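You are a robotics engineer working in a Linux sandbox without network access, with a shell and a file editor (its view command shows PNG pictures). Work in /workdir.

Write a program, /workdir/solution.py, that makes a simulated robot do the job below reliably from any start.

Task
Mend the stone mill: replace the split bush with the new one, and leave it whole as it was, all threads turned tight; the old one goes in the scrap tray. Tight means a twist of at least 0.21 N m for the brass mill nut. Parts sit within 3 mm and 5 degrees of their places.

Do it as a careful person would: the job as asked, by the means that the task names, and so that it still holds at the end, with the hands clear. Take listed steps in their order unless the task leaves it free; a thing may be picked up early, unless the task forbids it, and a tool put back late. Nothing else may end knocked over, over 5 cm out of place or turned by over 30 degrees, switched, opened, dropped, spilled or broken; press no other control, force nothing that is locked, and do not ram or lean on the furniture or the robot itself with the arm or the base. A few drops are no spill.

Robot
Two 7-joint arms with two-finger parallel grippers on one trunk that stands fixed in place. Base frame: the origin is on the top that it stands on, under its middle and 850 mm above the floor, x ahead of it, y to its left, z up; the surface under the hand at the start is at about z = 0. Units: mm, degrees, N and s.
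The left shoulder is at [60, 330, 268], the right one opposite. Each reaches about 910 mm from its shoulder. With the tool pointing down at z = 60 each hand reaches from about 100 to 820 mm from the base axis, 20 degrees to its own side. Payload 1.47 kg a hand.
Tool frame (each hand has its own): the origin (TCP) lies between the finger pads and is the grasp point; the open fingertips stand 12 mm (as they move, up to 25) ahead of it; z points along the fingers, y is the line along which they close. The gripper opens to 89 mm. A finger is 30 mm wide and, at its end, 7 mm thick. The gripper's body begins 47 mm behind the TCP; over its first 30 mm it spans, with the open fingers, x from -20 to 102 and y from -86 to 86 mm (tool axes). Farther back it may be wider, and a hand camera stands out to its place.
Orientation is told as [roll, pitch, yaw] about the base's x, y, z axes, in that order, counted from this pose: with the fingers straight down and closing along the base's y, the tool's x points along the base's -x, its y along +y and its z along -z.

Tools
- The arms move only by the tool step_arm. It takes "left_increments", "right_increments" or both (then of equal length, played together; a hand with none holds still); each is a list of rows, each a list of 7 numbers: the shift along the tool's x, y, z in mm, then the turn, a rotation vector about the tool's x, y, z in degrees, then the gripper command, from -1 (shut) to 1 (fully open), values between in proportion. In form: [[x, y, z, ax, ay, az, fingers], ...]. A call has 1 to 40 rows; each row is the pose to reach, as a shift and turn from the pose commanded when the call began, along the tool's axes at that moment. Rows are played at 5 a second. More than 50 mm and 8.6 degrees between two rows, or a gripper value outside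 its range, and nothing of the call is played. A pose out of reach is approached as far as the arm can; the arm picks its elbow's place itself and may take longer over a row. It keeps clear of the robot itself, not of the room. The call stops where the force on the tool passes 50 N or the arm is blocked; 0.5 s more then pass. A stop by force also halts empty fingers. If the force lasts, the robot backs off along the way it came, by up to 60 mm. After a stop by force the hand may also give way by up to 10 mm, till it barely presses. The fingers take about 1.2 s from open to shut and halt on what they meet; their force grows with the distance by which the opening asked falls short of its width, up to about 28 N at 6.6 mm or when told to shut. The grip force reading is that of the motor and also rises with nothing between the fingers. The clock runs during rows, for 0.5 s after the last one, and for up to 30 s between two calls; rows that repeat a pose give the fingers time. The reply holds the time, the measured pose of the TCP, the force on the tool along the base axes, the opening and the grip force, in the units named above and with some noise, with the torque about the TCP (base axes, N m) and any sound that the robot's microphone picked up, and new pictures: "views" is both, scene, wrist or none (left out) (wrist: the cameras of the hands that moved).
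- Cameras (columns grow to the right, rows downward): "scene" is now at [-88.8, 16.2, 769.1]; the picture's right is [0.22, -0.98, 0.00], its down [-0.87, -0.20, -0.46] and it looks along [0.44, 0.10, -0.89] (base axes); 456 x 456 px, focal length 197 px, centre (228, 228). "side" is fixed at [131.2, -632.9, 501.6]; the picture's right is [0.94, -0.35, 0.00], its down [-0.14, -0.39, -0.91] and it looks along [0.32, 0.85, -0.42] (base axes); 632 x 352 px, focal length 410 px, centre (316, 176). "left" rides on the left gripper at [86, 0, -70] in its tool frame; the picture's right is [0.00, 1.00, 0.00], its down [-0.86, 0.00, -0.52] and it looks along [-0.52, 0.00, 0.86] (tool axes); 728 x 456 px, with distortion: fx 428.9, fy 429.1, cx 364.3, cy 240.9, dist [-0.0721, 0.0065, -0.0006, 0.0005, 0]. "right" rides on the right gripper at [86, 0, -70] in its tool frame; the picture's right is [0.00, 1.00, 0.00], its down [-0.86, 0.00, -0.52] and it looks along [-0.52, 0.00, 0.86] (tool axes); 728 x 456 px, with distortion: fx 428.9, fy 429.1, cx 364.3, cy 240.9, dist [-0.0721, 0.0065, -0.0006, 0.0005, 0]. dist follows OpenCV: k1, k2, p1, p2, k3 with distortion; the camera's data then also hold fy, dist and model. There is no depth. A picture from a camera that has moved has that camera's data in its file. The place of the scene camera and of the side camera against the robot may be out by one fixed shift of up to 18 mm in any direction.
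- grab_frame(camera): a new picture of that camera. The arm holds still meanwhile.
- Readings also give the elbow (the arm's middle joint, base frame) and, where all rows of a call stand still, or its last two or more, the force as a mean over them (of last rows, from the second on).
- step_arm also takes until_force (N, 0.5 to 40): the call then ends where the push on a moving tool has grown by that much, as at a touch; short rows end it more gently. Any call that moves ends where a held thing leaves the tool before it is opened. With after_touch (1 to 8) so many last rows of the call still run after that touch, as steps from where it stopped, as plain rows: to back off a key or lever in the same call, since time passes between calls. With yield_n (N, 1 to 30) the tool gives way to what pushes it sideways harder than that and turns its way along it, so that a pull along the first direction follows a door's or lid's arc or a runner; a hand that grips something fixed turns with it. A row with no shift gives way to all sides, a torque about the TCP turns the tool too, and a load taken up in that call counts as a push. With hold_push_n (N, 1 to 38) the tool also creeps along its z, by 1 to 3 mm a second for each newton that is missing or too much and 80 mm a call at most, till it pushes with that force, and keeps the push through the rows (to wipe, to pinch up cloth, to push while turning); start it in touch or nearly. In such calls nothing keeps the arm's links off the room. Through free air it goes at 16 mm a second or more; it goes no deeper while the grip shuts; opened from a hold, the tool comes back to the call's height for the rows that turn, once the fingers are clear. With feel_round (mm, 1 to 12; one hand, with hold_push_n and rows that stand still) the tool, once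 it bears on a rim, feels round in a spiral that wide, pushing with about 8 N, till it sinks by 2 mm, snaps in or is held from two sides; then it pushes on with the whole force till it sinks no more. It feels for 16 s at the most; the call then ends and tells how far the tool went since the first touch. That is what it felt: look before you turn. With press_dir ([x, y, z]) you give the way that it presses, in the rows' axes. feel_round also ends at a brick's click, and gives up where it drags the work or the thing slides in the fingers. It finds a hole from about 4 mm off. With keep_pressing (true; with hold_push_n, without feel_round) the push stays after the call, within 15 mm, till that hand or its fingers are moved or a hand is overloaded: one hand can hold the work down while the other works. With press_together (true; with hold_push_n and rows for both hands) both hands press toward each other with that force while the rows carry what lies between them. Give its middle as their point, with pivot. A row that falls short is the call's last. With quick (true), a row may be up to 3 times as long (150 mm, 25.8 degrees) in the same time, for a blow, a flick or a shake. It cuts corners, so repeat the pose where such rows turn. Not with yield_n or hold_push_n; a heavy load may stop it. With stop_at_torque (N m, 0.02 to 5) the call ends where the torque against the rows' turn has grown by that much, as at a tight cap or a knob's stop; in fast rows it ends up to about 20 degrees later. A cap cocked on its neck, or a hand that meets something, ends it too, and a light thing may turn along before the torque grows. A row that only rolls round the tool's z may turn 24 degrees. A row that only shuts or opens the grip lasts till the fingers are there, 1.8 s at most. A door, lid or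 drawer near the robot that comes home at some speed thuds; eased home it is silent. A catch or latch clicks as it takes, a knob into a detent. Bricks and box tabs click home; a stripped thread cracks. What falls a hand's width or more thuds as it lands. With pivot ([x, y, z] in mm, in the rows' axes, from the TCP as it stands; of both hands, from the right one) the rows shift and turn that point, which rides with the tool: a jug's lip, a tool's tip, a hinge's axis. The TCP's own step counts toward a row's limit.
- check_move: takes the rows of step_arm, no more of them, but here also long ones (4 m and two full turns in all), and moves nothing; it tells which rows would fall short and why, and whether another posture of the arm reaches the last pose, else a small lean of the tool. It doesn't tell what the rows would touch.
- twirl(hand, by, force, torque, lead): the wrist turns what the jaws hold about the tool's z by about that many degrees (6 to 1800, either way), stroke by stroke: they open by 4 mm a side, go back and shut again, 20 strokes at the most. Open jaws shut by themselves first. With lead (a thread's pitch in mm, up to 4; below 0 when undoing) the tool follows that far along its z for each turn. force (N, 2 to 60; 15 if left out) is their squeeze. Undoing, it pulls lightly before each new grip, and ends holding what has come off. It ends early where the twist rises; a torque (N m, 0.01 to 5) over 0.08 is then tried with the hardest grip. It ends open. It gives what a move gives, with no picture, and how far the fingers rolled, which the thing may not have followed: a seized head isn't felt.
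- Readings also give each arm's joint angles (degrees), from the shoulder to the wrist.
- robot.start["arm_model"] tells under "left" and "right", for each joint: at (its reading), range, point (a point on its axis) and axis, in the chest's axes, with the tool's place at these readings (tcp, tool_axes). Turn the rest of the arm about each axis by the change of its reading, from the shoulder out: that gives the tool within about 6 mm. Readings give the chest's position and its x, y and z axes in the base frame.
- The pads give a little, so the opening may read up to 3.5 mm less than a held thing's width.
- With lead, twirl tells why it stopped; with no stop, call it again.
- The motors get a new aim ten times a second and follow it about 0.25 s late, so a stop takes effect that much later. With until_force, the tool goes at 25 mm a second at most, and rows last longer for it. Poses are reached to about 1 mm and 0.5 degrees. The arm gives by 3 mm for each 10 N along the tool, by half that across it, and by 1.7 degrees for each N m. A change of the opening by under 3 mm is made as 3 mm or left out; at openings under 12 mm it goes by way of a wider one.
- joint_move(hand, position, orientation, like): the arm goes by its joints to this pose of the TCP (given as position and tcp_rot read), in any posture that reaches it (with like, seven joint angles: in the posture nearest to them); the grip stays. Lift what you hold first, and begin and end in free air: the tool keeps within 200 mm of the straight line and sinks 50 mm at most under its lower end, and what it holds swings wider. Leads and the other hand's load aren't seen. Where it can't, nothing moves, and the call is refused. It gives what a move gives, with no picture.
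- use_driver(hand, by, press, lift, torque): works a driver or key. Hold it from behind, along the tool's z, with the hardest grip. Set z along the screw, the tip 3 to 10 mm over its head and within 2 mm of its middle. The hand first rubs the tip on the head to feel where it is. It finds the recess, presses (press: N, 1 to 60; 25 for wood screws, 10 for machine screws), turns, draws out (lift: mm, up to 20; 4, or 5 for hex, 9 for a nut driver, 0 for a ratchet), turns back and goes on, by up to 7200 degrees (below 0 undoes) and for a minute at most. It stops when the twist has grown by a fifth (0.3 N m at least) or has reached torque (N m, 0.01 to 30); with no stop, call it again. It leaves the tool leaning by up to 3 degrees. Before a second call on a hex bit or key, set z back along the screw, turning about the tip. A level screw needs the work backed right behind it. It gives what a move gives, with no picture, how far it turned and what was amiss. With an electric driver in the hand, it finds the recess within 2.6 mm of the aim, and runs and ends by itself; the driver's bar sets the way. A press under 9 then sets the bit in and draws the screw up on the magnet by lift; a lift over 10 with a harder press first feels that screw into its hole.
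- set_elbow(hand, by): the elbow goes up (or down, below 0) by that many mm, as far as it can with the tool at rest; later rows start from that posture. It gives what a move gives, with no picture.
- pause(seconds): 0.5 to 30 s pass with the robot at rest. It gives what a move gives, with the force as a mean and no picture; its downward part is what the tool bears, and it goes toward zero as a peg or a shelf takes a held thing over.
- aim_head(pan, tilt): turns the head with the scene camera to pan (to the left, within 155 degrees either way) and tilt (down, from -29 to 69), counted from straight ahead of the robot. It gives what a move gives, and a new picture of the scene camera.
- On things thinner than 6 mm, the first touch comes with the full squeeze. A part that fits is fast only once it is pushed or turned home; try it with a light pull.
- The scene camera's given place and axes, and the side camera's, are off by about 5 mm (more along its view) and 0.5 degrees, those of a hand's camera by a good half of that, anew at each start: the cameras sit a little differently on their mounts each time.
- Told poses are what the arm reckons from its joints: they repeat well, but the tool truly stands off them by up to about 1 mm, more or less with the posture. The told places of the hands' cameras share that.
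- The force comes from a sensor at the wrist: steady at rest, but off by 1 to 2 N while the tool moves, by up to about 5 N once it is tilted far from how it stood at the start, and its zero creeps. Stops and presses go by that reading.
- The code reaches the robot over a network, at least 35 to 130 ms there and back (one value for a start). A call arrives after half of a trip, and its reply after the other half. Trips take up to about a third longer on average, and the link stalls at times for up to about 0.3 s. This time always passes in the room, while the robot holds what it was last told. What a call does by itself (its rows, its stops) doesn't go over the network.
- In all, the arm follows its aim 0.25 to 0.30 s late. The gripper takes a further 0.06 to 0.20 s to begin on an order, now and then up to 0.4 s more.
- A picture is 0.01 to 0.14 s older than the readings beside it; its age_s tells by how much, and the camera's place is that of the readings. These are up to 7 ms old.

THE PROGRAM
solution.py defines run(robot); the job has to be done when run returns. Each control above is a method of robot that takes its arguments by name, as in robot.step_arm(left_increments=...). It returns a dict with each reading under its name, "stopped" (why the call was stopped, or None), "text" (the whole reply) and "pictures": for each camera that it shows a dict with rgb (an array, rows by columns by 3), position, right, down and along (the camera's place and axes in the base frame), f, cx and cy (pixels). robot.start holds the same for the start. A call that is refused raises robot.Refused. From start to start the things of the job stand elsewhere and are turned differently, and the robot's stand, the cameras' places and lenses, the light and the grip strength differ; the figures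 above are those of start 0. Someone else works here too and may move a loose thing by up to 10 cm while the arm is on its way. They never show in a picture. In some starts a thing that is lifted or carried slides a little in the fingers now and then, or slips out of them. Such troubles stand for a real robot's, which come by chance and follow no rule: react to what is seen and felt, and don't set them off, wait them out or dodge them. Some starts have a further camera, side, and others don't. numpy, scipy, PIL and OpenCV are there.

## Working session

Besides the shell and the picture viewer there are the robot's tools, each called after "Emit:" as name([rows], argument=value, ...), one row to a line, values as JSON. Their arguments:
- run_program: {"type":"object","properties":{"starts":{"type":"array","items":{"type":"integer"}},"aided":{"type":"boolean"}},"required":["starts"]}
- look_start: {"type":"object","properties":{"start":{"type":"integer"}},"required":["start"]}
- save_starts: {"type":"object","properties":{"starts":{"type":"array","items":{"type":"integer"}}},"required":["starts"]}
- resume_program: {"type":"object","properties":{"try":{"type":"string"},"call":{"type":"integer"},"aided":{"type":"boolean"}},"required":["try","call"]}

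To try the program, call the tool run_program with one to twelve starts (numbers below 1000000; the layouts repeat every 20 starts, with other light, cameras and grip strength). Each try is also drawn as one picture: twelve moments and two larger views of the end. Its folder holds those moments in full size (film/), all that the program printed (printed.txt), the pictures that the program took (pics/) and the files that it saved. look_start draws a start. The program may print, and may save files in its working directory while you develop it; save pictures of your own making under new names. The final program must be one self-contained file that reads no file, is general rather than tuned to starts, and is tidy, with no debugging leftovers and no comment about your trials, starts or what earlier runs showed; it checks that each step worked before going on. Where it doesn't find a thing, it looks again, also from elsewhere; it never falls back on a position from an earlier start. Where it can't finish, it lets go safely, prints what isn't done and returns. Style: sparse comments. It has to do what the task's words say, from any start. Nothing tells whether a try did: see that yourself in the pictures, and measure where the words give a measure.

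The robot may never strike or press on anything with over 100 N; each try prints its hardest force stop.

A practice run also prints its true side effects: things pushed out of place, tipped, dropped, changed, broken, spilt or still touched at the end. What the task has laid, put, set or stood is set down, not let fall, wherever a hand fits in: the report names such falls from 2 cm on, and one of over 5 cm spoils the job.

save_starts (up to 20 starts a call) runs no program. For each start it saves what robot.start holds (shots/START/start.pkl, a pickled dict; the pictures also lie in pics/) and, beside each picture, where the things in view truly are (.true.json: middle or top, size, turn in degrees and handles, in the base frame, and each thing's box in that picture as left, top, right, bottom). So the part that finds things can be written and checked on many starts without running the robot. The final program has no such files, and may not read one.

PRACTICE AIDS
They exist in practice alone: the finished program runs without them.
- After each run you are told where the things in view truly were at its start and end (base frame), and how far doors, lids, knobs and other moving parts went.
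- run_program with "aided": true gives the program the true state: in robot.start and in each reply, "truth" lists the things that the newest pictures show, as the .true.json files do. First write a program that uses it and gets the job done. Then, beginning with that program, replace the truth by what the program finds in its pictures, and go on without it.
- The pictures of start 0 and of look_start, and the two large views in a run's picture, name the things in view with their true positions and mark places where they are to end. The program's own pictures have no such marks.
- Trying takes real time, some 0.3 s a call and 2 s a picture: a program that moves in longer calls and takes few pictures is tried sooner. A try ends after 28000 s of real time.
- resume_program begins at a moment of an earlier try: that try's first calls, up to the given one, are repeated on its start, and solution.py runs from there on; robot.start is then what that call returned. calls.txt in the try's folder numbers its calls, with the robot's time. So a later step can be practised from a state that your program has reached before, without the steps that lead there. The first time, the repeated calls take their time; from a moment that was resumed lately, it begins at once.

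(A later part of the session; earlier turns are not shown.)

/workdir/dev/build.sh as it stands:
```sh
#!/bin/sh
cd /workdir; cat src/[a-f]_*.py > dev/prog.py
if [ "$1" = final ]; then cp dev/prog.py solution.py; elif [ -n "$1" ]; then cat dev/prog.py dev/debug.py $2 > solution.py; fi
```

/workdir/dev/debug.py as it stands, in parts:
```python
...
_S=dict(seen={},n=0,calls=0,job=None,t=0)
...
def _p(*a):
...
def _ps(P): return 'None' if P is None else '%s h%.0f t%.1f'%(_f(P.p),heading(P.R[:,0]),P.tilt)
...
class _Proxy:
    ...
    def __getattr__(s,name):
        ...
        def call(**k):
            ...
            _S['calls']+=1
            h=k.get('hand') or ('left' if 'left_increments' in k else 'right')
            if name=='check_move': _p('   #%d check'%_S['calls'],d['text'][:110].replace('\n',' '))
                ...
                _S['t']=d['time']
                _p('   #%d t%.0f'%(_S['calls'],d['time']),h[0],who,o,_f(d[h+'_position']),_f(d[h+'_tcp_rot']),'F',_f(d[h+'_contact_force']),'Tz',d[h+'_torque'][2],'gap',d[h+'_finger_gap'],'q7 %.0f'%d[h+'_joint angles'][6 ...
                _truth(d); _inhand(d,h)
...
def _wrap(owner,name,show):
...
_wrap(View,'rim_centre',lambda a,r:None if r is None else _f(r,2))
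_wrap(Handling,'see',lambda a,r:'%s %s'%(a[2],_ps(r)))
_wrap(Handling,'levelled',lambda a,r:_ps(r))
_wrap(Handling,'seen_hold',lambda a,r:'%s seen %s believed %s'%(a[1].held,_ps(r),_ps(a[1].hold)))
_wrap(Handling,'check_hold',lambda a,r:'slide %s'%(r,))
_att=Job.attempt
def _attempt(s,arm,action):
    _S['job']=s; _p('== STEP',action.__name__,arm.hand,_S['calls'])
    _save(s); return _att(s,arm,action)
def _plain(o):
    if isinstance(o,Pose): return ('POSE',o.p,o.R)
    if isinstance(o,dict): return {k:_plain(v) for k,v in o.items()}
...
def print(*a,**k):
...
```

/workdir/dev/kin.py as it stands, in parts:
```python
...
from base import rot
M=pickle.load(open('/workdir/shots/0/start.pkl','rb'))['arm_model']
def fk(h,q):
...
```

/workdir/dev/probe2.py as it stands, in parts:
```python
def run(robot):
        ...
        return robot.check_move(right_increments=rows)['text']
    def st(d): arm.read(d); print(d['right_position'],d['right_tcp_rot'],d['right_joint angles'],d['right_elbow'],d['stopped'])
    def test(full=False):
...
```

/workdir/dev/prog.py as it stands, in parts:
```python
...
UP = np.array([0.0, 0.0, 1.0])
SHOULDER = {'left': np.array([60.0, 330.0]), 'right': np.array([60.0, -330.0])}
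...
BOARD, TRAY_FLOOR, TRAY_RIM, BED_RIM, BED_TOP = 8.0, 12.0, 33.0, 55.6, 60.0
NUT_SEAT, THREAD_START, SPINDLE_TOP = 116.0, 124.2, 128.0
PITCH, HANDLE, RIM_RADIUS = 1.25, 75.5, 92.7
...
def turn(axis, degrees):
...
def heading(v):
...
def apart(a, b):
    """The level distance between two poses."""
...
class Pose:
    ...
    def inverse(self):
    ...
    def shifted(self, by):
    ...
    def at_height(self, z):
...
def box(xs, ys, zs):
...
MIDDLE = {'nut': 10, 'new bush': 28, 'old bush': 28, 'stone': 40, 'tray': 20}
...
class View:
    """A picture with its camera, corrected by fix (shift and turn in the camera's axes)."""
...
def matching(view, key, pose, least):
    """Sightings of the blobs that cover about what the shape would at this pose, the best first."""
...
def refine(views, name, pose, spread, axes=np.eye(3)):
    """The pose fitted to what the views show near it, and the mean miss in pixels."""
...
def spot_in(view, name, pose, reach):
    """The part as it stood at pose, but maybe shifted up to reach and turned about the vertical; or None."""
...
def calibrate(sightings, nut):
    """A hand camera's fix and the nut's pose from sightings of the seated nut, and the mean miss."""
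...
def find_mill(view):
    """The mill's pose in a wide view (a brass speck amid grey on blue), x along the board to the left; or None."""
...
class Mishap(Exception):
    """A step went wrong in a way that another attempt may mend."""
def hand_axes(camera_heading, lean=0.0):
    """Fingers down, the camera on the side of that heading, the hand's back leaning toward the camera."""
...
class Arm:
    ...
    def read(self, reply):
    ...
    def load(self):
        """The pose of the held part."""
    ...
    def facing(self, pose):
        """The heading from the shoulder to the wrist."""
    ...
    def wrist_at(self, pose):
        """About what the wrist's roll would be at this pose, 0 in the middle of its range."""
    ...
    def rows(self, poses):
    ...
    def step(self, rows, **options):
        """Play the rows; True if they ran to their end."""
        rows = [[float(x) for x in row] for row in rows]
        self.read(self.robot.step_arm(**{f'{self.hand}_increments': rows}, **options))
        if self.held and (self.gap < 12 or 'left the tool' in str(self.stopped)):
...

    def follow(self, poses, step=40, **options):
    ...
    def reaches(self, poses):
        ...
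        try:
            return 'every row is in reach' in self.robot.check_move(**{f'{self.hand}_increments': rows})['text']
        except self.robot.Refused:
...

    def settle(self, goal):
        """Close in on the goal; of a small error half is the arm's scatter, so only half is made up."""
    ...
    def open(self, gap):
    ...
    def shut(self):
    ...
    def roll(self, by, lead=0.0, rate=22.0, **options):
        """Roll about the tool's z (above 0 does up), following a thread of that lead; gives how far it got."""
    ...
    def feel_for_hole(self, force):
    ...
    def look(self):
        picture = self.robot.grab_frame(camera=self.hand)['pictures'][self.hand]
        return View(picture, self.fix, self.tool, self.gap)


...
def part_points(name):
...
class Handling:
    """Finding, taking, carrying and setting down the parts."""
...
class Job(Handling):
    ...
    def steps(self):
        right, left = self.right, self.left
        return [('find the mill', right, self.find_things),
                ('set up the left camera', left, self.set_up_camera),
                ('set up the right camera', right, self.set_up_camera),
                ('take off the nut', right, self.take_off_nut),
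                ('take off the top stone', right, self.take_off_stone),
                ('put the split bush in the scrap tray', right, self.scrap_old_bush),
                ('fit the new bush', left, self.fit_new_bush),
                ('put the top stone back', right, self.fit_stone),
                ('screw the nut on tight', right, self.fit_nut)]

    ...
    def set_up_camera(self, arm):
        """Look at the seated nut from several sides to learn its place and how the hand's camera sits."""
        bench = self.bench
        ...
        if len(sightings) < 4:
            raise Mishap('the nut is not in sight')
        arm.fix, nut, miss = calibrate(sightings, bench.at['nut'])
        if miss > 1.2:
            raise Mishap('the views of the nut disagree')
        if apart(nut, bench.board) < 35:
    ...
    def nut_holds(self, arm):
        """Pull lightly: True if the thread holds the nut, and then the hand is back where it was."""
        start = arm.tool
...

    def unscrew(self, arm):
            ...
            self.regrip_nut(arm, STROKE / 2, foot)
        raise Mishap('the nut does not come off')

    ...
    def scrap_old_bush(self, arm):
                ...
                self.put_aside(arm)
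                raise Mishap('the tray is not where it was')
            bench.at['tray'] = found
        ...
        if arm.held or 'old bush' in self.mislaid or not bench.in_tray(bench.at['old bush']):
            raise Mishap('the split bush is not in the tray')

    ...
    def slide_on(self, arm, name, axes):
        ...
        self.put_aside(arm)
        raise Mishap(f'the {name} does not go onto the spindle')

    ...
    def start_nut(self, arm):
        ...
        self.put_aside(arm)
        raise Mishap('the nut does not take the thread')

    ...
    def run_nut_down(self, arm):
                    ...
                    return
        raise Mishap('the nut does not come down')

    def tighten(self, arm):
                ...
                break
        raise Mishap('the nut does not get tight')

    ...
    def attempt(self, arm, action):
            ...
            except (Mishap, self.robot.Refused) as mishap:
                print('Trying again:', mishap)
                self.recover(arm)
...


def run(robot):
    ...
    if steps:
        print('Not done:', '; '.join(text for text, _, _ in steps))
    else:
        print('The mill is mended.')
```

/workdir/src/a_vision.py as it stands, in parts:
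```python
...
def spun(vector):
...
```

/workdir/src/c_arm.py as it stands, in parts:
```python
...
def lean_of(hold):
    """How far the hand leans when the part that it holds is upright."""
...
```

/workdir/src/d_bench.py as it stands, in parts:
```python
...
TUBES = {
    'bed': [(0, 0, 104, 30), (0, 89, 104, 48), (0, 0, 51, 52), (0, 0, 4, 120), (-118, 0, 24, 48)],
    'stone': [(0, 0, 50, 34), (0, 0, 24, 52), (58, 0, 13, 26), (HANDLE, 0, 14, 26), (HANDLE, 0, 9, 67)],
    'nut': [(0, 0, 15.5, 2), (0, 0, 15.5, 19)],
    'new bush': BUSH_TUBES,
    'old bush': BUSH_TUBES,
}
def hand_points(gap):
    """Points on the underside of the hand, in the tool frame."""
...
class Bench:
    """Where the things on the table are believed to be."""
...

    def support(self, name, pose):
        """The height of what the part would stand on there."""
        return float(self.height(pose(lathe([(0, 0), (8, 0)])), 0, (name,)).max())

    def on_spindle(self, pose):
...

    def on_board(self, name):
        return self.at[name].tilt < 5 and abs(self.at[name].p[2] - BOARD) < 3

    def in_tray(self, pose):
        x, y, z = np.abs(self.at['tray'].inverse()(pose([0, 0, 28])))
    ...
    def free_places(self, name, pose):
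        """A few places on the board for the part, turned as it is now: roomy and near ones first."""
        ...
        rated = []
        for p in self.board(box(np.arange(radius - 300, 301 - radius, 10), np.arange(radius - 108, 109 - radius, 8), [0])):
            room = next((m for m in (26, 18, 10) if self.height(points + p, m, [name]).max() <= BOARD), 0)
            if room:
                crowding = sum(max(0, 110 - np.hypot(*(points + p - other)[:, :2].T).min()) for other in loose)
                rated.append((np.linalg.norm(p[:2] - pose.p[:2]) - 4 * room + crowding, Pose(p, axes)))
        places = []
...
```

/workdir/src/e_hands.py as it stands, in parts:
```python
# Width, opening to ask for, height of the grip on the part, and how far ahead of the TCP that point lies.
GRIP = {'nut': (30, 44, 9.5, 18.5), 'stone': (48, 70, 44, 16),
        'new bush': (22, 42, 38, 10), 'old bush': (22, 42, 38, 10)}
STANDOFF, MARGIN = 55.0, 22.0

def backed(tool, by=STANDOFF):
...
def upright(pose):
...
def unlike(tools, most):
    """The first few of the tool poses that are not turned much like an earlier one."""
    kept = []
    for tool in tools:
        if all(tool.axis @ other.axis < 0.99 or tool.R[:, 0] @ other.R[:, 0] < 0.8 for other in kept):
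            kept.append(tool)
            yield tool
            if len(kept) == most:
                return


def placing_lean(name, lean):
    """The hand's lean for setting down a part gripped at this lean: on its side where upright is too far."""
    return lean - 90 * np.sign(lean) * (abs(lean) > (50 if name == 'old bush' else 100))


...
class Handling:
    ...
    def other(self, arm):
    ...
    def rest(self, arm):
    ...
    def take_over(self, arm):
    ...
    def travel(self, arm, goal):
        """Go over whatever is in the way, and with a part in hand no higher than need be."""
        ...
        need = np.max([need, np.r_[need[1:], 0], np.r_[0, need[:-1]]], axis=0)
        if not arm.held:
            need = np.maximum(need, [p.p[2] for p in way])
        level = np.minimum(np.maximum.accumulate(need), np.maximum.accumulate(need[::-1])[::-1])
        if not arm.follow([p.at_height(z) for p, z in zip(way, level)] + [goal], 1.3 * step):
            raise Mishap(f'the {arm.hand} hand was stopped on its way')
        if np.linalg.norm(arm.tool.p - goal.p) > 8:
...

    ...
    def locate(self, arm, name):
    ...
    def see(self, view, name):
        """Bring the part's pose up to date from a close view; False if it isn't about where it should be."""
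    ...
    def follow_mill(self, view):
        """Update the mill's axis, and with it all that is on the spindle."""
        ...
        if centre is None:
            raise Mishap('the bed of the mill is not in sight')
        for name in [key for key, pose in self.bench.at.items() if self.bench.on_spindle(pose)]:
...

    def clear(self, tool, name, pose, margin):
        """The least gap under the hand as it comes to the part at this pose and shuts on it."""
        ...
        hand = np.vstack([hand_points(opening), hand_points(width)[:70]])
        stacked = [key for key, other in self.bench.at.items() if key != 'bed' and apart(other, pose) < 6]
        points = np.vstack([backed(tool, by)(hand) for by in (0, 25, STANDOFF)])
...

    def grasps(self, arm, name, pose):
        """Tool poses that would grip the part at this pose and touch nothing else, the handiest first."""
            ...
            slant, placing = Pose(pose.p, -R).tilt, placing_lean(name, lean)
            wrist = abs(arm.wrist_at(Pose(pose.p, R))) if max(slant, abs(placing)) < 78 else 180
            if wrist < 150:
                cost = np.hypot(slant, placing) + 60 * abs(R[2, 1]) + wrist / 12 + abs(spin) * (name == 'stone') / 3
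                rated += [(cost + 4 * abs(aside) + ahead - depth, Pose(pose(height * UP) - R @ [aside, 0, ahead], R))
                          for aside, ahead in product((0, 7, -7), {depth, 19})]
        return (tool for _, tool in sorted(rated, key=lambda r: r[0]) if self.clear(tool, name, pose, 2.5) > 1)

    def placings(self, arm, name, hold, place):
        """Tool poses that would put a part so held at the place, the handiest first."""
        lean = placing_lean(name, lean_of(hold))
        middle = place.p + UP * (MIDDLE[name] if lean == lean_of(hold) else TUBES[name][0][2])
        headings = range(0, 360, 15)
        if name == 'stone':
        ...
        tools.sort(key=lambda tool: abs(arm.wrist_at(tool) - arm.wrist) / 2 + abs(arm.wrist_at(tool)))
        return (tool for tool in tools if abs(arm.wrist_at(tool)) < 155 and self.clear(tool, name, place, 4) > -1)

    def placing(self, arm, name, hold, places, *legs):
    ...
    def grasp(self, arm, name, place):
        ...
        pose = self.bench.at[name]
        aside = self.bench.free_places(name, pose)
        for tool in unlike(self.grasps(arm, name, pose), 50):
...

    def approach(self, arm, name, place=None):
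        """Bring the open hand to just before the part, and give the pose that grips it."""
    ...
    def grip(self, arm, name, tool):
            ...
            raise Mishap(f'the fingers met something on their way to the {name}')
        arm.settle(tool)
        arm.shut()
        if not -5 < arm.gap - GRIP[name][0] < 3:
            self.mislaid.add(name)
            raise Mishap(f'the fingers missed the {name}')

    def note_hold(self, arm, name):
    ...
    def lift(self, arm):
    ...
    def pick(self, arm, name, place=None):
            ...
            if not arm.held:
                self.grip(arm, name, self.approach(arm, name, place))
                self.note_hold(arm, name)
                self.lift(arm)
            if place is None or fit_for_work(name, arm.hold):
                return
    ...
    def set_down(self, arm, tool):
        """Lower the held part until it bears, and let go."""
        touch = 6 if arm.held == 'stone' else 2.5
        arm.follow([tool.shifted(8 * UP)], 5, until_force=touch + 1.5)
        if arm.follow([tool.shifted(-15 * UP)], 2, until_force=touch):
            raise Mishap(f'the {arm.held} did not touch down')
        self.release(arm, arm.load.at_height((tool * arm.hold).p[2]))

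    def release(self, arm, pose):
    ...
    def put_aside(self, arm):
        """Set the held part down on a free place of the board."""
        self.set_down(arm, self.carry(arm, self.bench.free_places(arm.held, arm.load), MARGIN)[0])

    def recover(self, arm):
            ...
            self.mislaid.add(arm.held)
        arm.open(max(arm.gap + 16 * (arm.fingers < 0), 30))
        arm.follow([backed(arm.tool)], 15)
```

```bash
cd /workdir; python3 - <<'E'
def sub(f,a,b):
    s=open(f).read(); assert s.count(a)==1,(f,a,s.count(a)); open(f,'w').write(s.replace(a,b))
f='src/e_hands.py'
sub(f,"16 * (arm.fingers < 0)","16 * (arm.fingers == -1)")
sub(f,"""        stacked = [key for key, other in self.bench.at.items() if key != 'bed' and apart(other, pose) < 6]""",
"""        stacked = [key for key, other in self.bench.at.items() if key in GRIP and apart(other, pose) < 6]""")
sub(f,"self.bench.free_places(name, pose)","self.bench.free_places(name, pose, SHOULDER[arm.hand])")
sub(f,"""        self.set_down(arm, self.carry(arm, self.bench.free_places(arm.held, arm.load), MARGIN)[0])""",
"""        places = self.bench.free_places(arm.held, arm.load, SHOULDER[arm.hand])
        self.set_down(arm, self.carry(arm, places, MARGIN)[0])""")
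sub(f,"""            if not arm.held:
                self.grip(arm, name, self.approach(arm, name, place))
                self.note_hold(arm, name)
                self.lift(arm)
""","""            self.grip(arm, name, self.approach(arm, name, place))
            self.note_hold(arm, name)
            self.lift(arm)
""")
f='src/d_bench.py'
sub(f,'''name, pose):
        """A few places on the board for the part, turned as it is now: roomy and near ones first."""''','''name, pose, shoulder):
        """A few places on the board for the part, turned as it is now: roomy, near and handy ones first."""''')
sub(f,'''        for p in self.board(box(np.arange(radius - 300, 301 - radius, 10), np.arange(radius - 108, 109 - radius, 8), [0])):
''','''        grid = box(np.arange(radius - 300, 301 - radius, 10), np.arange(radius - 108, 109 - radius, 8), [0])
        for p in self.board(grid):
''')
sub(f,'''                rated.append((np.linalg.norm(p[:2] - pose.p[:2]) - 4 * room + crowding, Pose(p, axes)))''',
'''                strain = max(0, abs(np.linalg.norm(p[:2] - shoulder) - 430) - 160)
                rated.append((np.linalg.norm(p[:2] - pose.p[:2]) - 4 * room + crowding + 2 * strain, Pose(p, axes)))''')
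E
cat > src/f_job.py <<'E'


STROKE, THREAD = 270.0, 2320.0   # degrees: one sweep of the wrist, and the nut's whole way
TIGHT = 0.27                     # N m


class Job(Handling):
    def __init__(self, robot):
        super().__init__(robot)
        self.stone_axes = None
        self.threaded = True
        self.undone = 0.0
        self.unloaded = self.untwisted = 0.0

    def steps(self):
        right, left = self.right, self.left
        return [('find the mill', right, self.find_board),
                ('set up the left camera', left, self.set_up_camera),
                ('find the new bush', left, lambda arm: self.locate(arm, 'new bush')),
                ('set up the right camera', right, self.set_up_camera),
                ('find the scrap tray', right, lambda arm: self.locate(arm, 'tray')),
                ('take off the nut', right, self.take_off_nut),
                ('take off the top stone', right, lambda arm: self.clear_away(arm, 'stone')),
                ('put the split bush in the scrap tray', right, self.scrap_old_bush),
                ('fit the new bush', left, lambda arm: self.slide_on(arm, 'new bush')),
                ('put the top stone back', right, lambda arm: self.slide_on(arm, 'stone')),
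                ('screw the nut on tight', right, self.fit_nut)]

    def find_board(self, _):
        self.rest(self.left)
        self.rest(self.right)
        for pan, tilt in ((0, 62), (35, 55), (-35, 55), (0, 40)):
            mill = find_mill(View(self.robot.aim_head(pan=pan, tilt=tilt)['pictures']['scene']))
            if mill:
                self.bench = Bench(mill)
                return
        raise Mishap('the mill is not in sight')

    def set_up_camera(self, arm):
        """Look at the seated nut from several sides to learn its place and how the hand's camera sits."""
        bench = self.bench
        arm.open(70)
        arm.fix, sightings = np.zeros(6), []
        for wrist, height, aside in ((0, 290, 0), (-90, 215, 60), (-90, 175, 0), (0, 170, 0), (90, 175, 0),
                                     (90, 215, -60)):
            nut = bench.at['nut']
            R = hand_axes(arm.facing(nut.shifted(400 * UP)) - wrist)
            pose = Pose(nut.at_height(height).p + aside * R[:, 1], R)
            if arm.reaches([pose]):
                self.travel(arm, pose)
                view = arm.look()
                nut = spot_in(view, 'nut', nut, 150)
                if nut:
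                    sightings += matching(view, 'nut', nut, 0.6)[:1]
                    bench.at['nut'] = nut
        if len(sightings) < 4:
            self.rest(arm)
            raise Mishap('the nut is not in sight')
        arm.fix, nut, miss = calibrate(sightings, bench.at['nut'])
        if miss > 1.2:
            raise Mishap('the views of the nut disagree')
        if apart(nut, bench.board) < 35:
            bench.board = Pose(nut.at_height(BOARD).p, bench.board.R)
        for name in ('bed', 'stone', 'old bush', 'nut'):
            bench.at[name] = Pose([*nut.p[:2], bench.at[name].p[2]], bench.board.R)
        views = [view for view, _, _ in sightings[:4]]
        bench.at['stone'] = refine(views, 'stone', bench.at['stone'], [0, 0, 0, 0, 0, 30])[0]
        self.stone_axes = bench.at['stone'].R

    def seat(self, name):
        return Pose(self.bench.at['bed'].p, self.stone_axes).at_height(NUT_SEAT if name == 'nut' else BED_TOP)

    def seated(self, arm, name):
        error = self.seat(name).inverse() * self.locate(arm, name)
        return np.linalg.norm(error.p) < 3 and (name != 'stone' or abs(heading(error.R[:, 0])) < 4)

    def threaded_nut(self):
        """The nut's pose as the turns so far give it."""
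        return self.seat('nut').shifted(UP * np.clip(self.undone, 0, THREAD) * PITCH / 360)

    def nut_grip(self, arm):
        _, _, height, depth = GRIP['nut']
        return Pose(self.threaded_nut()((height + depth) * UP), hand_axes(heading(arm.tool.R[:, 0])))

    def regrip_nut(self, arm, wrist):
        self.bench.at['nut'] = self.threaded_nut()
        arm.open(GRIP['nut'][1])
        if abs(wrist - arm.wrist) > 3:
            arm.roll(wrist - arm.wrist)
        arm.settle(self.nut_grip(arm))
        self.untwisted = arm.twist
        self.shut_on(arm, 'nut')

    def nut_holds(self, arm):
        """Pull lightly: True if the thread holds the nut, and then the hand is back where it was."""
        start = arm.tool
        for rise in (2.5, 2.0):
            arm.step(arm.rows([arm.tool.shifted(rise * UP)] * 3))
            if arm.force[2] < self.unloaded - 3.2:
                arm.step(arm.rows([arm.tool.shifted(-rise * UP)]))
                return True
        return arm.tool.p[2] < start.p[2] + 2

    def unscrew(self, arm):
        """Undo the nut stroke by stroke until it comes away in the hand."""
        self.approach(arm, 'nut')
        arm.roll(STROKE / 2 - arm.wrist)
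        self.unloaded = arm.force[2]
        self.grip(arm, 'nut', self.nut_grip(arm))
        self.undone -= arm.roll(-20, rate=2)
        for _ in range(16):
            self.undone -= arm.roll(-STROKE / 2 - arm.wrist, PITCH)
            hold = arm.tool.inverse() * Pose(arm.tool.at_height(self.threaded_nut().p[2]).p)
            if not self.nut_holds(arm):
                self.threaded = False
                arm.held, arm.hold = 'nut', hold
                return self.lift(arm)
            self.regrip_nut(arm, STROKE / 2)
        raise Mishap('the nut does not come off')

    def clear_away(self, arm, name):
        for _ in range(3):
            pose = self.locate(arm, name)
            if pose.tilt < 5 and abs(pose.p[2] - BOARD) < 3:
                return
            self.pick(arm, name)
            self.put_aside(arm)
        raise Mishap(f'the {name} does not stand on the board')

    def take_off_nut(self, arm):
        if self.bench.on_spindle(self.locate(arm, 'nut')):
            self.unscrew(arm)
            self.put_aside(arm)
        self.clear_away(arm, 'nut')

    def scrap_old_bush(self, arm):
        bench = self.bench
        self.locate(arm, 'tray')
        for _ in range(5):
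            if not arm.held and bench.in_tray(self.locate(arm, 'old bush')):
                return
            place = bench.at['tray'].at_height(TRAY_FLOOR)
            if not arm.held:
                self.pick(arm, 'old bush', place)
            tool, view = self.carry(arm, [place], 45)
            if not self.see(view, 'tray'):
                raise Mishap('the tray is not where it was')
            if apart(bench.at['tray'], place) < 12:
                self.set_down(arm, tool)
        raise Mishap('the split bush is not in the tray')

    def over_spindle(self, arm, name):
        """Fetch the part and hold it above the spindle."""
        self.pick(arm, name, self.seat(name))
        lean = lean_of(arm.hold)
        for _ in range(3):
            seat = self.seat(name)
            self.follow_mill(self.carry(arm, [seat], SPINDLE_TOP + MARGIN - seat.p[2])[1])
            if abs(lean_of(arm.hold) - lean) > 4:
                raise Mishap(f'the {name} has turned in the fingers')
            if apart(self.seat(name), seat) < 5:
                return
        raise Mishap('the mill does not keep its place')

    def line_up(self, arm):
        axes = self.stone_axes if arm.held == 'stone' else upright(arm.load).R
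        for above in (10, 4):
            arm.settle(Pose(self.bench.at['bed'].p, axes).at_height(SPINDLE_TOP + above) * arm.hold.inverse())

    def slide_on(self, arm, name):
        if self.seated(arm, name):
            return
        self.over_spindle(arm, name)
        self.line_up(arm)
        for _ in range(3):
            arm.follow([arm.tool.shifted(UP * (BED_TOP - 10 - arm.load.p[2]))], 3, until_force=TOUCH[name] + 1.5)
            if arm.load.p[2] < BED_TOP + 6:
                self.release(arm, Pose(self.seat(name).p, upright(arm.load).R))
                if self.seated(arm, name):
                    return
                break
            arm.feel_for_hole(8)
            if apart(arm.load, self.seat(name)) > 6:
                break
        raise Mishap(f'the {name} does not go onto the spindle')

    def start_nut(self, arm):
        self.over_spindle(arm, 'nut')
        self.unloaded = arm.force[2]
        for _ in range(3):
            arm.roll(-STROKE / 2 - arm.wrist)
            self.line_up(arm)
            arm.follow([arm.tool.shifted(-16 * UP)], 1.5, until_force=TOUCH['nut'])
            if arm.load.p[2] > THREAD_START + 2:
                arm.feel_for_hole(6)
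            turned = arm.roll(STROKE / 2 - arm.wrist, PITCH, rate=12, hold_push_n=4, stop_at_torque=0.15)
            if self.nut_holds(arm):
                self.threaded, self.undone, arm.held = True, THREAD - turned, None
                return
            self.lift(arm)
        raise Mishap('the nut does not take the thread')

    def run_nut_down(self, arm):
        """One stroke: brisk, or slow once little thread is left; True if the nut seems to bear."""
        self.regrip_nut(arm, -STROKE / 2)
        for by, rate in [(STROKE, 22)] if self.undone > 1.6 * STROKE else [(STROKE / 2, 4)] * 2:
            self.undone -= arm.roll(by, PITCH, rate, stop_at_torque=0.08)
            if arm.stopped or arm.twist - self.untwisted > 0.08:
                return True
        return False

    def tighten(self, arm):
        """Turn in small steps up to the twist wanted, on which the fingers may slip; False if the nut is still free."""
        peak = 0.0
        for _ in range(4):
            self.regrip_nut(arm, min(arm.wrist, 60))
            twists = [0.0]
            for _ in range(20):
                arm.roll(np.clip(15 * (TIGHT + 0.05 - twists[-1]), 1, 2.5))
                twists.append(arm.twist - self.untwisted)
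                peak = max(peak, np.mean(twists[-2:]))
                if peak >= TIGHT:
                    return True
                if len(twists) > 5 and peak < 0.06:
                    return False
            if peak >= TIGHT - 0.03:
                return True
        raise Mishap('the nut does not get tight')

    def fit_nut(self, arm):
        if self.threaded:
            self.approach(arm, 'nut')
        else:
            self.start_nut(arm)
        if not any(self.run_nut_down(arm) and self.tighten(arm) for _ in range(18)):
            raise Mishap('the nut does not come down')
        arm.open(GRIP['nut'][1])
        arm.follow([backed(arm.tool)], 15)
        view = arm.look()
        self.follow_mill(view)
        nut, miss = refine([view], 'nut', self.seat('nut'), [0, 0, 8, 0, 0, 0])
        if miss < 2.5 and nut.p[2] > NUT_SEAT + 2.5:
            self.bench.at['nut'], self.undone = nut, (nut.p[2] - NUT_SEAT) * 360 / PITCH
            self.take_off_nut(arm)
            raise Mishap('the nut jammed above its seat')

    def attempt(self, arm, action):
        for _ in range(8):
            try:
                if self.bench:
                    self.take_over(arm)
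                action(arm)
                return True
            except (Mishap, self.robot.Refused) as mishap:
                print('Trying again:', mishap)
                self.recover(arm)
                if isinstance(mishap, OutOfReach):
                    arm = self.other(arm)
        return False


def run(robot):
    job = Job(robot)
    steps = job.steps()
    while steps and job.attempt(*steps[0][1:]):
        steps.pop(0)
    job.rest(job.right)
    job.rest(job.left)
    if steps:
        print('Not done:', '; '.join(text for text, _, _ in steps))
    else:
        print('The mill is mended.')
E
python3 - <<'E'
def sub(f,a,b):
    s=open(f).read(); assert s.count(a)==1,(f,a,s.count(a)); open(f,'w').write(s.replace(a,b))
f='/workdir/src/e_hands.py'
sub(f,"""        arm.settle(tool)
        arm.shut()
""","""        arm.settle(tool)
        self.shut_on(arm, name)

    def shut_on(self, arm, name):
        arm.shut()
""")
sub(f,"STANDOFF, MARGIN","TOUCH = {'nut': 2.5, 'stone': 6.0, 'new bush': 2.5, 'old bush': 2.5}\nSTANDOFF, MARGIN")
sub(f,"""        touch = 6 if arm.held == 'stone' else 2.5
        arm.follow([tool.shifted(8 * UP)], 5, until_force=touch + 1.5)
        if arm.follow([tool.shifted(-15 * UP)], 2, until_force=touch):""","""        arm.follow([tool.shifted(8 * UP)], 5, until_force=TOUCH[arm.held] + 1.5)
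        if arm.follow([tool.shifted(-15 * UP)], 2, until_force=TOUCH[arm.held]):""")
f='/workdir/src/d_bench.py'
sub(f,"""    def on_board(self, name):
        return self.at[name].tilt < 5 and abs(self.at[name].p[2] - BOARD) < 3

""","")
f='/workdir/dev/debug.py'
sub(f,"""_wrap(Handling,'see',lambda a,r:'%s %s'%(a[2],_ps(r)))""","""_wrap(Handling,'see',lambda a,r:'%s %s %s'%(a[2],r,_ps(a[0].bench.at[a[2]])))""")
sub(f,"""_wrap(Handling,'seen_hold',lambda a,r:'%s seen %s believed %s'%(a[1].held,_ps(r),_ps(a[1].hold)))
_wrap(Handling,'check_hold',lambda a,r:'slide %s'%(r,))""","""_wrap(_g,'slid_hold',lambda a,r:'%s seen %s believed %s'%(a[1],_ps(r),_ps(a[2])))
_wrap(Handling,'grasp',lambda a,r:'%s %s %s lean %s'%(a[1].hand,a[2],_ps(r),r and round(lean_of(r.inverse()*a[0].bench.at[a[2]]))))
_wrap(Job,'tighten',lambda a,r:'%s undone %.0f'%(r,a[0].undone))""")
sub(f,"""'q7 %.0f'%d[h+'_joint angles'][6]""","""'q3,7 %.0f %.0f'%(d[h+'_joint angles'][2],d[h+'_joint angles'][6])""")
sub(f,"_p('== STEP',action.__name__,arm.hand,_S['calls'])","_p('== STEP',[t for t,_,a in _S['steps'] if a==action],arm.hand,_S['calls'])")
sub(f,"_att=Job.attempt\n","_att=Job.attempt\n_stp=Job.steps\ndef _steps(s):\n    _S['steps']=_stp(s); return list(_S['steps'])[_S.get('first',0):]\nJob.steps=_steps\n")
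E
dev/build.sh dbg; python3 -c "import solution"; awk 'length>120{print FILENAME": "FNR}' src/*.py; python3 -m pyflakes dev/prog.py 2>/dev/null | head
```

```text
(no output)
```

```bash
cd /workdir; dev/build.sh dbg; python3 -c "import solution; print('ok')"; rm -f log.txt; wc -l src/*.py; grep -n "TOUCH\|def shut_on\|def on_board" src/*.py | cut -c1-130; grep -n "slid_hold\|_stp" dev/debug.py | cut -c1-100
```

```text
ok
  286 src/a_vision.py
  173 src/b_find.py
  162 src/c_arm.py
   92 src/d_bench.py
  337 src/e_hands.py
  272 src/f_job.py
 1322 total
src/e_hands.py:6:TOUCH = {'nut': 2.5, 'stone': 6.0, 'new bush': 2.5, 'old bush': 2.5}
src/e_hands.py:248:    def shut_on(self, arm, name):
src/e_hands.py:305:        arm.follow([tool.shifted(8 * UP)], 5, until_force=TOUCH[arm.held] + 1.5)
src/e_hands.py:306:        if arm.follow([tool.shifted(-15 * UP)], 2, until_force=TOUCH[arm.held]):
src/f_job.py:176:            arm.follow([arm.tool.shifted(UP * (BED_TOP - 10 - arm.load.p[2]))], 3, until_force=TOUCH[name] + 1.5)
src/f_job.py:193:            arm.follow([arm.tool.shifted(-16 * UP)], 1.5, until_force=TOUCH['nut'])
72:_wrap(_g,'slid_hold',lambda a,r:'%s seen %s believed %s'%(a[1],_ps(r),_ps(a[2])))
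76:_stp=Job.steps
78:    _S['steps']=_stp(s); return list(_S['steps'])[_S.get('first',0):]
```

```bash
cd /workdir
cat > dev/mock.py <<'E'
import sys,time,pickle; sys.path.insert(0,'/workdir/dev')
import prog; from prog import *
class R:
    class Refused(Exception): pass
    def __init__(s):
        s.start=pickle.load(open('/workdir/shots/0/start.pkl','rb')); s.d=dict(s.start); s.n=0; s.w=22
    def pose(s,h): return Pose(s.d[h+'_position'],Rotation.from_euler('xyz',s.d[h+'_tcp_rot'],degrees=True).as_matrix()@np.diag([-1,1,-1]))
    def put(s,h,P):
        s.d[h+'_position']=P.p; s.d[h+'_tcp_rot']=Rotation.from_matrix(P.R@np.diag([-1,1,-1])).as_euler('xyz',degrees=True)
        a=getattr(job,h); q=[0]*7; q[6]=a.wrist_at(P)*-a.side; s.d[h+'_joint angles']=q
    def check_move(s,**k): s.n+=1; assert len(list(k.values())[0])<=40; return {'text':'every row is in reach'}
    def joint_move(s,hand,position,orientation,like): s.d[hand+'_position']=position; s.d[hand+'_tcp_rot']=orientation; s.put(hand,s.pose(hand)); return s.d
    def step_arm(s,**k):
        h='left' if 'left_increments' in k else 'right'; rows=np.array(k[h+'_increments']); P0=s.pose(h); a=getattr(job,h); s.d['stopped']=None
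        for r in rows:
            P=P0*Pose(r[:3],spun(r[3:6]))
            if 'until_force' in k and a.held and P.p[2]<P0.p[2] and (P*a.hold)(part_points(a.held))[:,2].min()<8+4*(a.held=='nut' and (P*a.hold).tilt<20): s.d['stopped']='touch'; break
        s.put(h,P); s.d[h+'_finger_gap']=s.w if r[6]==-1 else (r[6]+1)*44.4; return s.d
robot=R(); job=Job(robot); job.bench=b=Bench(Pose([280,30,8],turn(UP,90))); job.stone_axes=b.board.R
b.at['tray']=b.board*Pose([-243,0,0]); b.at['new bush']=b.board*Pose([270,80,0])
Arm.look=lambda s:type('V',(),{'hide':lambda *a:None})(); prog.slid_hold=lambda *a:None; Handling.see=lambda *a:True
job.rest(job.left); job.rest(job.right)
_rel=Handling.release
def rel(s,arm,pose): print('   put',arm.held,pose.p.round(),'tilt',round(pose.tilt),'lean',round(Pose(pose.p,-arm.tool.R).tilt)); _rel(s,arm,pose)
Handling.release=rel
_g=Handling.note_hold
def nh(s,arm,name): _g(s,arm,name); print('   took',name,'rel lean',round(lean_of(arm.hold)),'slant',round(Pose([0,0,0],-arm.tool.R).tilt),'hold',arm.hold(GRIP[name][2]*UP).round(1),'wrist',round(arm.wrist))
Handling.note_hold=nh
def lying(name,along,across,h,tilt,z): 
    A=turn(UP,h)@turn(ACROSS,tilt); return Pose(b.board([along,across,z])-A@[0,0,MIDDLE[name]],A)
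cases=[('new bush',job.left,b.at['new bush']),('new bush',job.left,lying('new bush',200,0,30,96,13.9)),('new bush',job.left,lying('new bush',150,60,200,96,13.9)),
 ('new bush',job.left,lying('new bush',72,30,160,96,44)),('old bush',job.right,lying('old bush',-150,40,100,96,13.9)),
 ('nut',job.right,lying('nut',-150,40,100,90,15)),('nut',job.right,lying('nut',-150,40,100,180,10.7)),('nut',job.right,lying('nut',-70,0,0,0,40)),('nut',job.right,lying('nut',-70,0,0,90,45))]
for name,arm,pose in cases:
    keep=dict(b.at); b.at[name]=pose; robot.w=GRIP[name][0]; t=time.time(); robot.n=0; print(name,pose.p.round(),round(pose.tilt))
    if name!='nut': b.at['stone']=b.board*Pose([-180,-60,0])if name=='new bush' else b.board*Pose([180,-50,0]); b.at.pop('nut')
    if name=='new bush': b.at.pop('old bush')
    try:
        job.take_over(arm); place=b.at['tray'].at_height(12) if name=='old bush' else job.seat(name)
        job.pick(arm,name,place); tool,_=job.carry(arm,[place],45); print('   final tilt',round(arm.load.tilt),'lean',round(Pose([0,0,0],-arm.tool.R).tilt))
    except Mishap as e: print('   MISHAP',e)
    print('   %.1f s, %d checks'%(time.time()-t,robot.n)); arm.open(60); b.at=keep; job.mislaid.clear()
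E
python3 dev/mock.py
```

```text
new bush [200. 300.   8.] 0
   took new bush rel lean 0 slant 0 hold [ 0.  0. 10.] wrist 3
   final tilt 0 lean 0
   0.7 s, 3 checks
new bush [256. 216.  25.] 96
   took new bush rel lean -105 slant 9 hold [-0. -0. 19.] wrist -62
   put new bush [267. 201.  25.] tilt 90 lean 15
   took new bush rel lean -105 slant 15 hold [ 0.  0. 19.] wrist -2
   put new bush [267. 201.  25.] tilt 90 lean 15
   took new bush rel lean -105 slant 15 hold [-0.  0. 19.] wrist -2
   put new bush [267. 201.  25.] tilt 90 lean 15
   took new bush rel lean -105 slant 15 hold [-0.  0. 19.] wrist -2
   put new bush [267. 201.  25.] tilt 90 lean 15
   MISHAP the new bush does not stand up
   5.2 s, 12 checks
new bush [246. 190.  25.] 96
   took new bush rel lean 105 slant 9 hold [ 0.  0. 19.] wrist -56
   put new bush [303. 157.  25.] tilt 90 lean 15
   took new bush rel lean 105 slant 21 hold [ 0. -0. 19.] wrist 22
   put new bush [319. 157.  25.] tilt 90 lean 15
   took new bush rel lean 105 slant 21 hold [ 0.  0. 19.] wrist 23
   put new bush [339. 163.  25.] tilt 90 lean 15
   took new bush rel lean 105 slant 15 hold [ 7. -0. 19.] wrist -1
   put new bush [366. 160.  25.] tilt 90 lean 15
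   MISHAP the new bush does not stand up
   5.2 s, 12 checks
new bush [276.  92.  55.] 96
   MISHAP the left hand cannot get at the new bush
   4.9 s, 0 checks
old bush [ 245. -147.   25.] 96
   MISHAP the right hand cannot get at the old bush
   7.2 s, 0 checks
nut [ 242. -130.   23.] 90
   MISHAP the right hand cannot get at the nut
   7.3 s, 0 checks
nut [ 240. -120.   29.] 180
   took nut rel lean -165 slant 15 hold [-0.  -0.  18.5] wrist -128
   put nut [ 212. -120.   23.] tilt 90 lean 75
   took nut rel lean -105 slant 15 hold [ 0.   0.  18.5] wrist 32
   put nut [ 205. -112.   24.] tilt 90 lean 15
   took nut rel lean -105 slant 15 hold [-0.   0.  18.5] wrist 15
   put nut [ 205. -112.   24.] tilt 90 lean 15
   took nut rel lean -105 slant 15 hold [-0.   0.  18.5] wrist 15
   put nut [ 205. -112.   23.] tilt 90 lean 15
   MISHAP the nut does not stand up
   10.0 s, 14 checks
nut [280. -40.  38.] 0
   MISHAP the right hand cannot get at the nut
   5.8 s, 0 checks
nut [270. -40.  53.] 90
   MISHAP the right hand cannot get at the nut
   7.4 s, 0 checks
```

```bash
cd /workdir; python3 - <<'E'
def sub(f,a,b):
    s=open(f).read(); assert s.count(a)==1,(f,a,s.count(a)); open(f,'w').write(s.replace(a,b))
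f='/workdir/src/e_hands.py'
sub(f,"""            wrist = abs(arm.wrist_at(Pose(pose.p, R))) if max(slant, abs(placing)) < 78 else 180
            if wrist < 150:
""","""            if max(slant, abs(placing)) > 78 or (placing != lean and name != 'old bush' and pose.tilt < 125):
                continue
            wrist = abs(arm.wrist_at(Pose(pose.p, R)))
            if wrist < 150:
""")
E
dev/build.sh; sed -i 's/^cases=/if __name__!="__main__": cases=[]\nelse: cases=/' dev/mock.py; cat > dev/m2.py <<'E'
from mock import *
b.at['old bush']=pose=lying('old bush',-150,40,100,96,13.9)
P=Pose(pose.p, turn(UP, heading(pose.axis)) @ turn(ACROSS, pose.tilt))
R=P.R@hand_axes(0,-95); tool=Pose(P(38*UP)-R@[0,0,19],R); print(tool.p,tool.axis)
pts=tool(hand_points(42)); c=pts[:,2]-b.height(pts,2.5,['old bush']); k=c.argmin(); print(c.min(),pts[k],hand_points(42)[k])
E
python3 dev/m2.py
```

```text
[ 238.21544986 -109.87931323   39.85182158] [ 0.00303058 -0.01718727 -0.9998477 ]
-40.08130631335108 [256.36383551 -91.86974267  15.91869369] [15.        21.        23.6749476]
```

```bash
cd /workdir; python3 - <<'E'
def sub(f,a,b):
    s=open(f).read(); assert s.count(a)==1,(f,a,s.count(a)); open(f,'w').write(s.replace(a,b))
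f='/workdir/src/e_hands.py'
sub(f,"""        return (tool for _, tool in sorted(rated, key=lambda r: r[0]) if self.clear(tool, name, pose, 2.5) > 1)
""","""        rated.sort(key=lambda r: r[0])
        return (tool for margin in (2.5, -2) for _, tool in rated[:1500] if self.clear(tool, name, pose, margin) > 1)
""")
sub(f,"'nut': (30, 44, 9.5, 18.5)","'nut': (30, 42, 9.5, 18.5)")
f='/workdir/dev/mock.py'
s=open(f).read().replace("-150,40,100","-160,85,100"); open(f,'w').write(s)
E
dev/build.sh; python3 dev/mock.py
```

```text
new bush [200. 300.   8.] 0
   took new bush rel lean 0 slant 0 hold [ 0.  0. 10.] wrist 3
   final tilt 0 lean 0
   0.7 s, 3 checks
new bush [256. 216.  25.] 96
   took new bush rel lean -75 slant 21 hold [-0.  0. 19.] wrist -38
   put new bush [291. 187.   8.] tilt 0 lean 75
   took new bush rel lean 0 slant 0 hold [-0.  0. 10.] wrist -2
   final tilt 0 lean 0
   2.0 s, 6 checks
new bush [246. 190.  25.] 96
   took new bush rel lean -75 slant 21 hold [-0. -0. 19.] wrist 86
   put new bush [283. 177.   8.] tilt 0 lean 75
   took new bush rel lean 0 slant 0 hold [ 0.  0. 10.] wrist -5
   final tilt 0 lean 0
   2.2 s, 7 checks
new bush [276.  92.  55.] 96
   MISHAP the left hand cannot get at the new bush
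   4.4 s, 0 checks
old bush [ 200. -157.   25.] 96
   took old bush rel lean -95 slant 1 hold [ 0. -0. 19.] wrist -42
   final tilt 90 lean 5
   1.0 s, 3 checks
nut [ 197. -140.   23.] 90
   MISHAP the right hand cannot get at the nut
   8.2 s, 10 checks
nut [ 195. -130.   29.] 180
   took nut rel lean -165 slant 15 hold [-0.   0.  18.5] wrist 48
   put nut [ 204. -109.   24.] tilt 90 lean 75
   MISHAP the right hand cannot get at the nut
   9.9 s, 6 checks
nut [280. -40.  38.] 0
   took nut rel lean 0 slant 0 hold [ 7.   0.  18.5] wrist 143
   final tilt 0 lean 0
   2.9 s, 3 checks
nut [270. -40.  53.] 90
   MISHAP the right hand cannot get at the nut
   6.7 s, 0 checks
```

```bash
cd /workdir; python3 - <<'E'
def sub(f,a,b):
    s=open(f).read(); assert s.count(a)==1,(f,a,s.count(a)); open(f,'w').write(s.replace(a,b))
f='/workdir/src/e_hands.py'
sub(f,'''    """The hand's lean for setting down a part gripped at this lean: on its side where upright is too far."""
    return lean - 90 * np.sign(lean) * (abs(lean) > (50 if name == 'old bush' else 100))
''','''    """The hand's lean for setting down a part gripped at this lean: upright, nearly so, or else on its side."""
    if abs(lean) > (50 if name == 'old bush' else 85):
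        return lean - 90 * np.sign(lean)
    return lean - np.sign(lean) * np.clip(abs(lean) - 45, 0, 30 if name == 'nut' else 15)
''')
sub(f,"""            if max(slant, abs(placing)) > 78 or (placing != lean and name != 'old bush' and pose.tilt < 125):
                continue
            wrist = abs(arm.wrist_at(Pose(pose.p, R)))
            if wrist < 150:
                cost = np.hypot(slant, placing) + 60 * abs(R[2, 1]) + wrist / 12 + abs(spin) * (name == 'stone') / 3
""","""            wrist = abs(arm.wrist_at(Pose(pose.p, R))) if max(slant, abs(placing)) < 78 else 180
            if wrist < 150:
                cost = np.hypot(slant, placing) + 60 * abs(R[2, 1]) + wrist / 12 + abs(spin) * (name == 'stone') / 3
                cost += 100 * (abs(placing - lean) > 45 and name != 'old bush')
""")
sub(f,"""        middle = place.p + UP * (MIDDLE[name] if lean == lean_of(hold) else TUBES[name][0][2])
""","""        tilt = np.radians(abs(lean - lean_of(hold)))
        middle = place.p + UP * (MIDDLE[name] * np.cos(tilt) + TUBES[name][0][2] * np.sin(tilt))
""")
sub(f,"""        self.release(arm, arm.load.at_height((tool * arm.hold).p[2]))
""","""        pose = arm.load.at_height((tool * arm.hold).p[2])
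        self.release(arm, upright(pose).at_height(self.bench.support(arm.held, pose)) if pose.tilt < 45 else pose)
""")
sub(f,"for _, tool in rated[:1500] if","for _, tool in rated if")
E
dev/build.sh; python3 dev/mock.py
```

```text
new bush [200. 300.   8.] 0
   took new bush rel lean 0 slant 0 hold [ 0.  0. 10.] wrist 3
   final tilt 0 lean 0
   1.1 s, 3 checks
new bush [256. 216.  25.] 96
   took new bush rel lean -75 slant 21 hold [-0.  0. 19.] wrist -38
   put new bush [285. 191.   8.] tilt 0 lean 60
   took new bush rel lean 0 slant 0 hold [-0.  0. 10.] wrist -1
   final tilt 0 lean 0
   2.1 s, 6 checks
new bush [246. 190.  25.] 96
   took new bush rel lean -75 slant 21 hold [-0. -0. 19.] wrist 86
   put new bush [278. 182.   8.] tilt 0 lean 60
   took new bush rel lean 0 slant 0 hold [-0.  0. 10.] wrist 2
   final tilt 0 lean 0
   2.3 s, 7 checks
new bush [276.  92.  55.] 96
   MISHAP the left hand cannot get at the new bush
   10.2 s, 0 checks
old bush [ 200. -157.   25.] 96
   took old bush rel lean -95 slant 1 hold [ 0. -0. 19.] wrist -42
   final tilt 90 lean 5
   1.1 s, 3 checks
nut [ 197. -140.   23.] 90
   took nut rel lean -80 slant 10 hold [ 0.  -0.  18.5] wrist -37
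   put nut [ 218. -119.    8.] tilt 0 lean 50
   took nut rel lean 0 slant 0 hold [-0.  -0.  18.5] wrist -10
   final tilt 0 lean 0
   3.5 s, 6 checks
nut [ 195. -130.   29.] 180
   took nut rel lean -165 slant 15 hold [-0.   0.  18.5] wrist 48
   put nut [ 204. -109.   23.] tilt 90 lean 75
   took nut rel lean -95 slant 5 hold [ 0.   0.  18.5] wrist 29
   put nut [ 200. -113.   24.] tilt 90 lean 5
   took nut rel lean -95 slant 5 hold [-0.  -0.  18.5] wrist -3
   put nut [ 200. -113.   24.] tilt 90 lean 5
   took nut rel lean -95 slant 5 hold [-0.  -0.  18.5] wrist -3
   put nut [ 200. -113.   24.] tilt 90 lean 5
   MISHAP the nut does not stand up
   13.7 s, 21 checks
nut [280. -40.  38.] 0
   took nut rel lean 0 slant 0 hold [ 7.   0.  18.5] wrist 143
   final tilt 0 lean 0
   3.4 s, 3 checks
nut [270. -40.  53.] 90
   MISHAP the right hand cannot get at the nut
   16.2 s, 0 checks
```

```bash
cd /workdir; cat > dev/m2.py <<'E'
from mock import *
arm=job.right; robot.w=30; b.at['nut']=lying('nut',-160,85,100,180,10.7); job.take_over(arm)
job.pick(arm,'nut'); job.put_aside(arm); pose=b.at['nut']; print(pose.p,pose.axis, b.board.inverse()(pose.p))
for t in unlike(job.grasps(arm,'nut',pose),12):
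    hold=t.inverse()*pose; print(round(lean_of(hold)),hold(9.5*UP).round(1),round(arm.wrist_at(t)),round(t.R[2,1],2),[len(list(job.placings(arm,'nut',hold,p))) for p in b.free_places('nut',pose,SHOULDER['right'])])
E
python3 dev/m2.py
```

```text
   took nut rel lean -165 slant 15 hold [-0.   0.  18.5] wrist 48
   put nut [ 204. -109.   23.] tilt 90 lean 75
[ 203.83974596 -109.5          23.5       ] [8.66025404e-01 5.00000000e-01 2.23282338e-15] [-139.5          76.16025404   15.5       ]
80 [ 0.  0. 19.] -145 -0.26 [0, 0, 0, 0, 0, 0]
-85 [ 7.   0.  18.5] 9 -0.26 [17, 2, 12, 9, 3, 9]
-95 [-0.   0.  18.5] 29 0.0 [21, 3, 15, 10, 2, 7]
-105 [ 0.  -0.  18.5] 35 0.0 [10, 1, 11, 10, 6, 6]
100 [ 0.  -0.  18.5] -148 0.0 [12, 1, 8, 10, 2, 11]
-95 [ 0.   0.  18.5] 12 -0.26 [21, 3, 15, 10, 2, 7]
-115 [-0.  -0.  18.5] 44 0.0 [9, 1, 9, 9, 5, 6]
110 [-0.   0.  18.5] -141 0.0 [7, 1, 3, 9, 1, 10]
90 [ 0.   0.  18.5] -142 -0.26 [16, 4, 12, 10, 2, 13]
100 [ 0.  0. 19.] -137 -0.26 [12, 1, 8, 10, 2, 11]
120 [-0.  -0.  18.5] -130 0.0 [5, 0, 0, 5, 0, 6]
-125 [ 0.   0.  18.5] 56 0.0 [9, 1, 8, 8, 1, 6]
```

```bash
cd /workdir; python3 - <<'E'
def sub(f,a,b):
    s=open(f).read(); assert s.count(a)==1,(f,a,s.count(a)); open(f,'w').write(s.replace(a,b))
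f='/workdir/src/e_hands.py'
sub(f,"""        return (tool for tool in tools if abs(arm.wrist_at(tool)) < 155 and self.clear(tool, name, place, 4) > -1)
""","""        for tool in tools:
            needed = [tool]
            if tilt > 1 and name != 'old bush':   # laid on its side, it has to be taken up once more
                needed.append(Pose(middle + 19 * UP, hand_axes(heading(tool.R @ hold.axis), 15)))
            if all(abs(arm.wrist_at(t)) < 150 and self.clear(t, name, place, 4) > -1 for t in needed):
                yield tool
""")
E
dev/build.sh dbg; python3 dev/mock.py | tail -16
```

```text
   3.4 s, 6 checks
nut [ 195. -130.   29.] 180
   took nut rel lean -165 slant 15 hold [-0.   0.  18.5] wrist 48
   put nut [ 179. -167.   23.] tilt 90 lean 75
   took nut rel lean -75 slant 15 hold [-0.   0.  18.5] wrist 28
   put nut [ 210. -109.    8.] tilt 0 lean 45
   took nut rel lean 0 slant 0 hold [-0.  -0.  18.5] wrist -5
   final tilt 0 lean 0
   6.9 s, 10 checks
nut [280. -40.  38.] 0
   took nut rel lean 0 slant 0 hold [ 7.   0.  18.5] wrist 143
   final tilt 0 lean 0
   3.4 s, 3 checks
nut [270. -40.  53.] 90
   MISHAP the right hand cannot get at the nut
   16.0 s, 0 checks
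```

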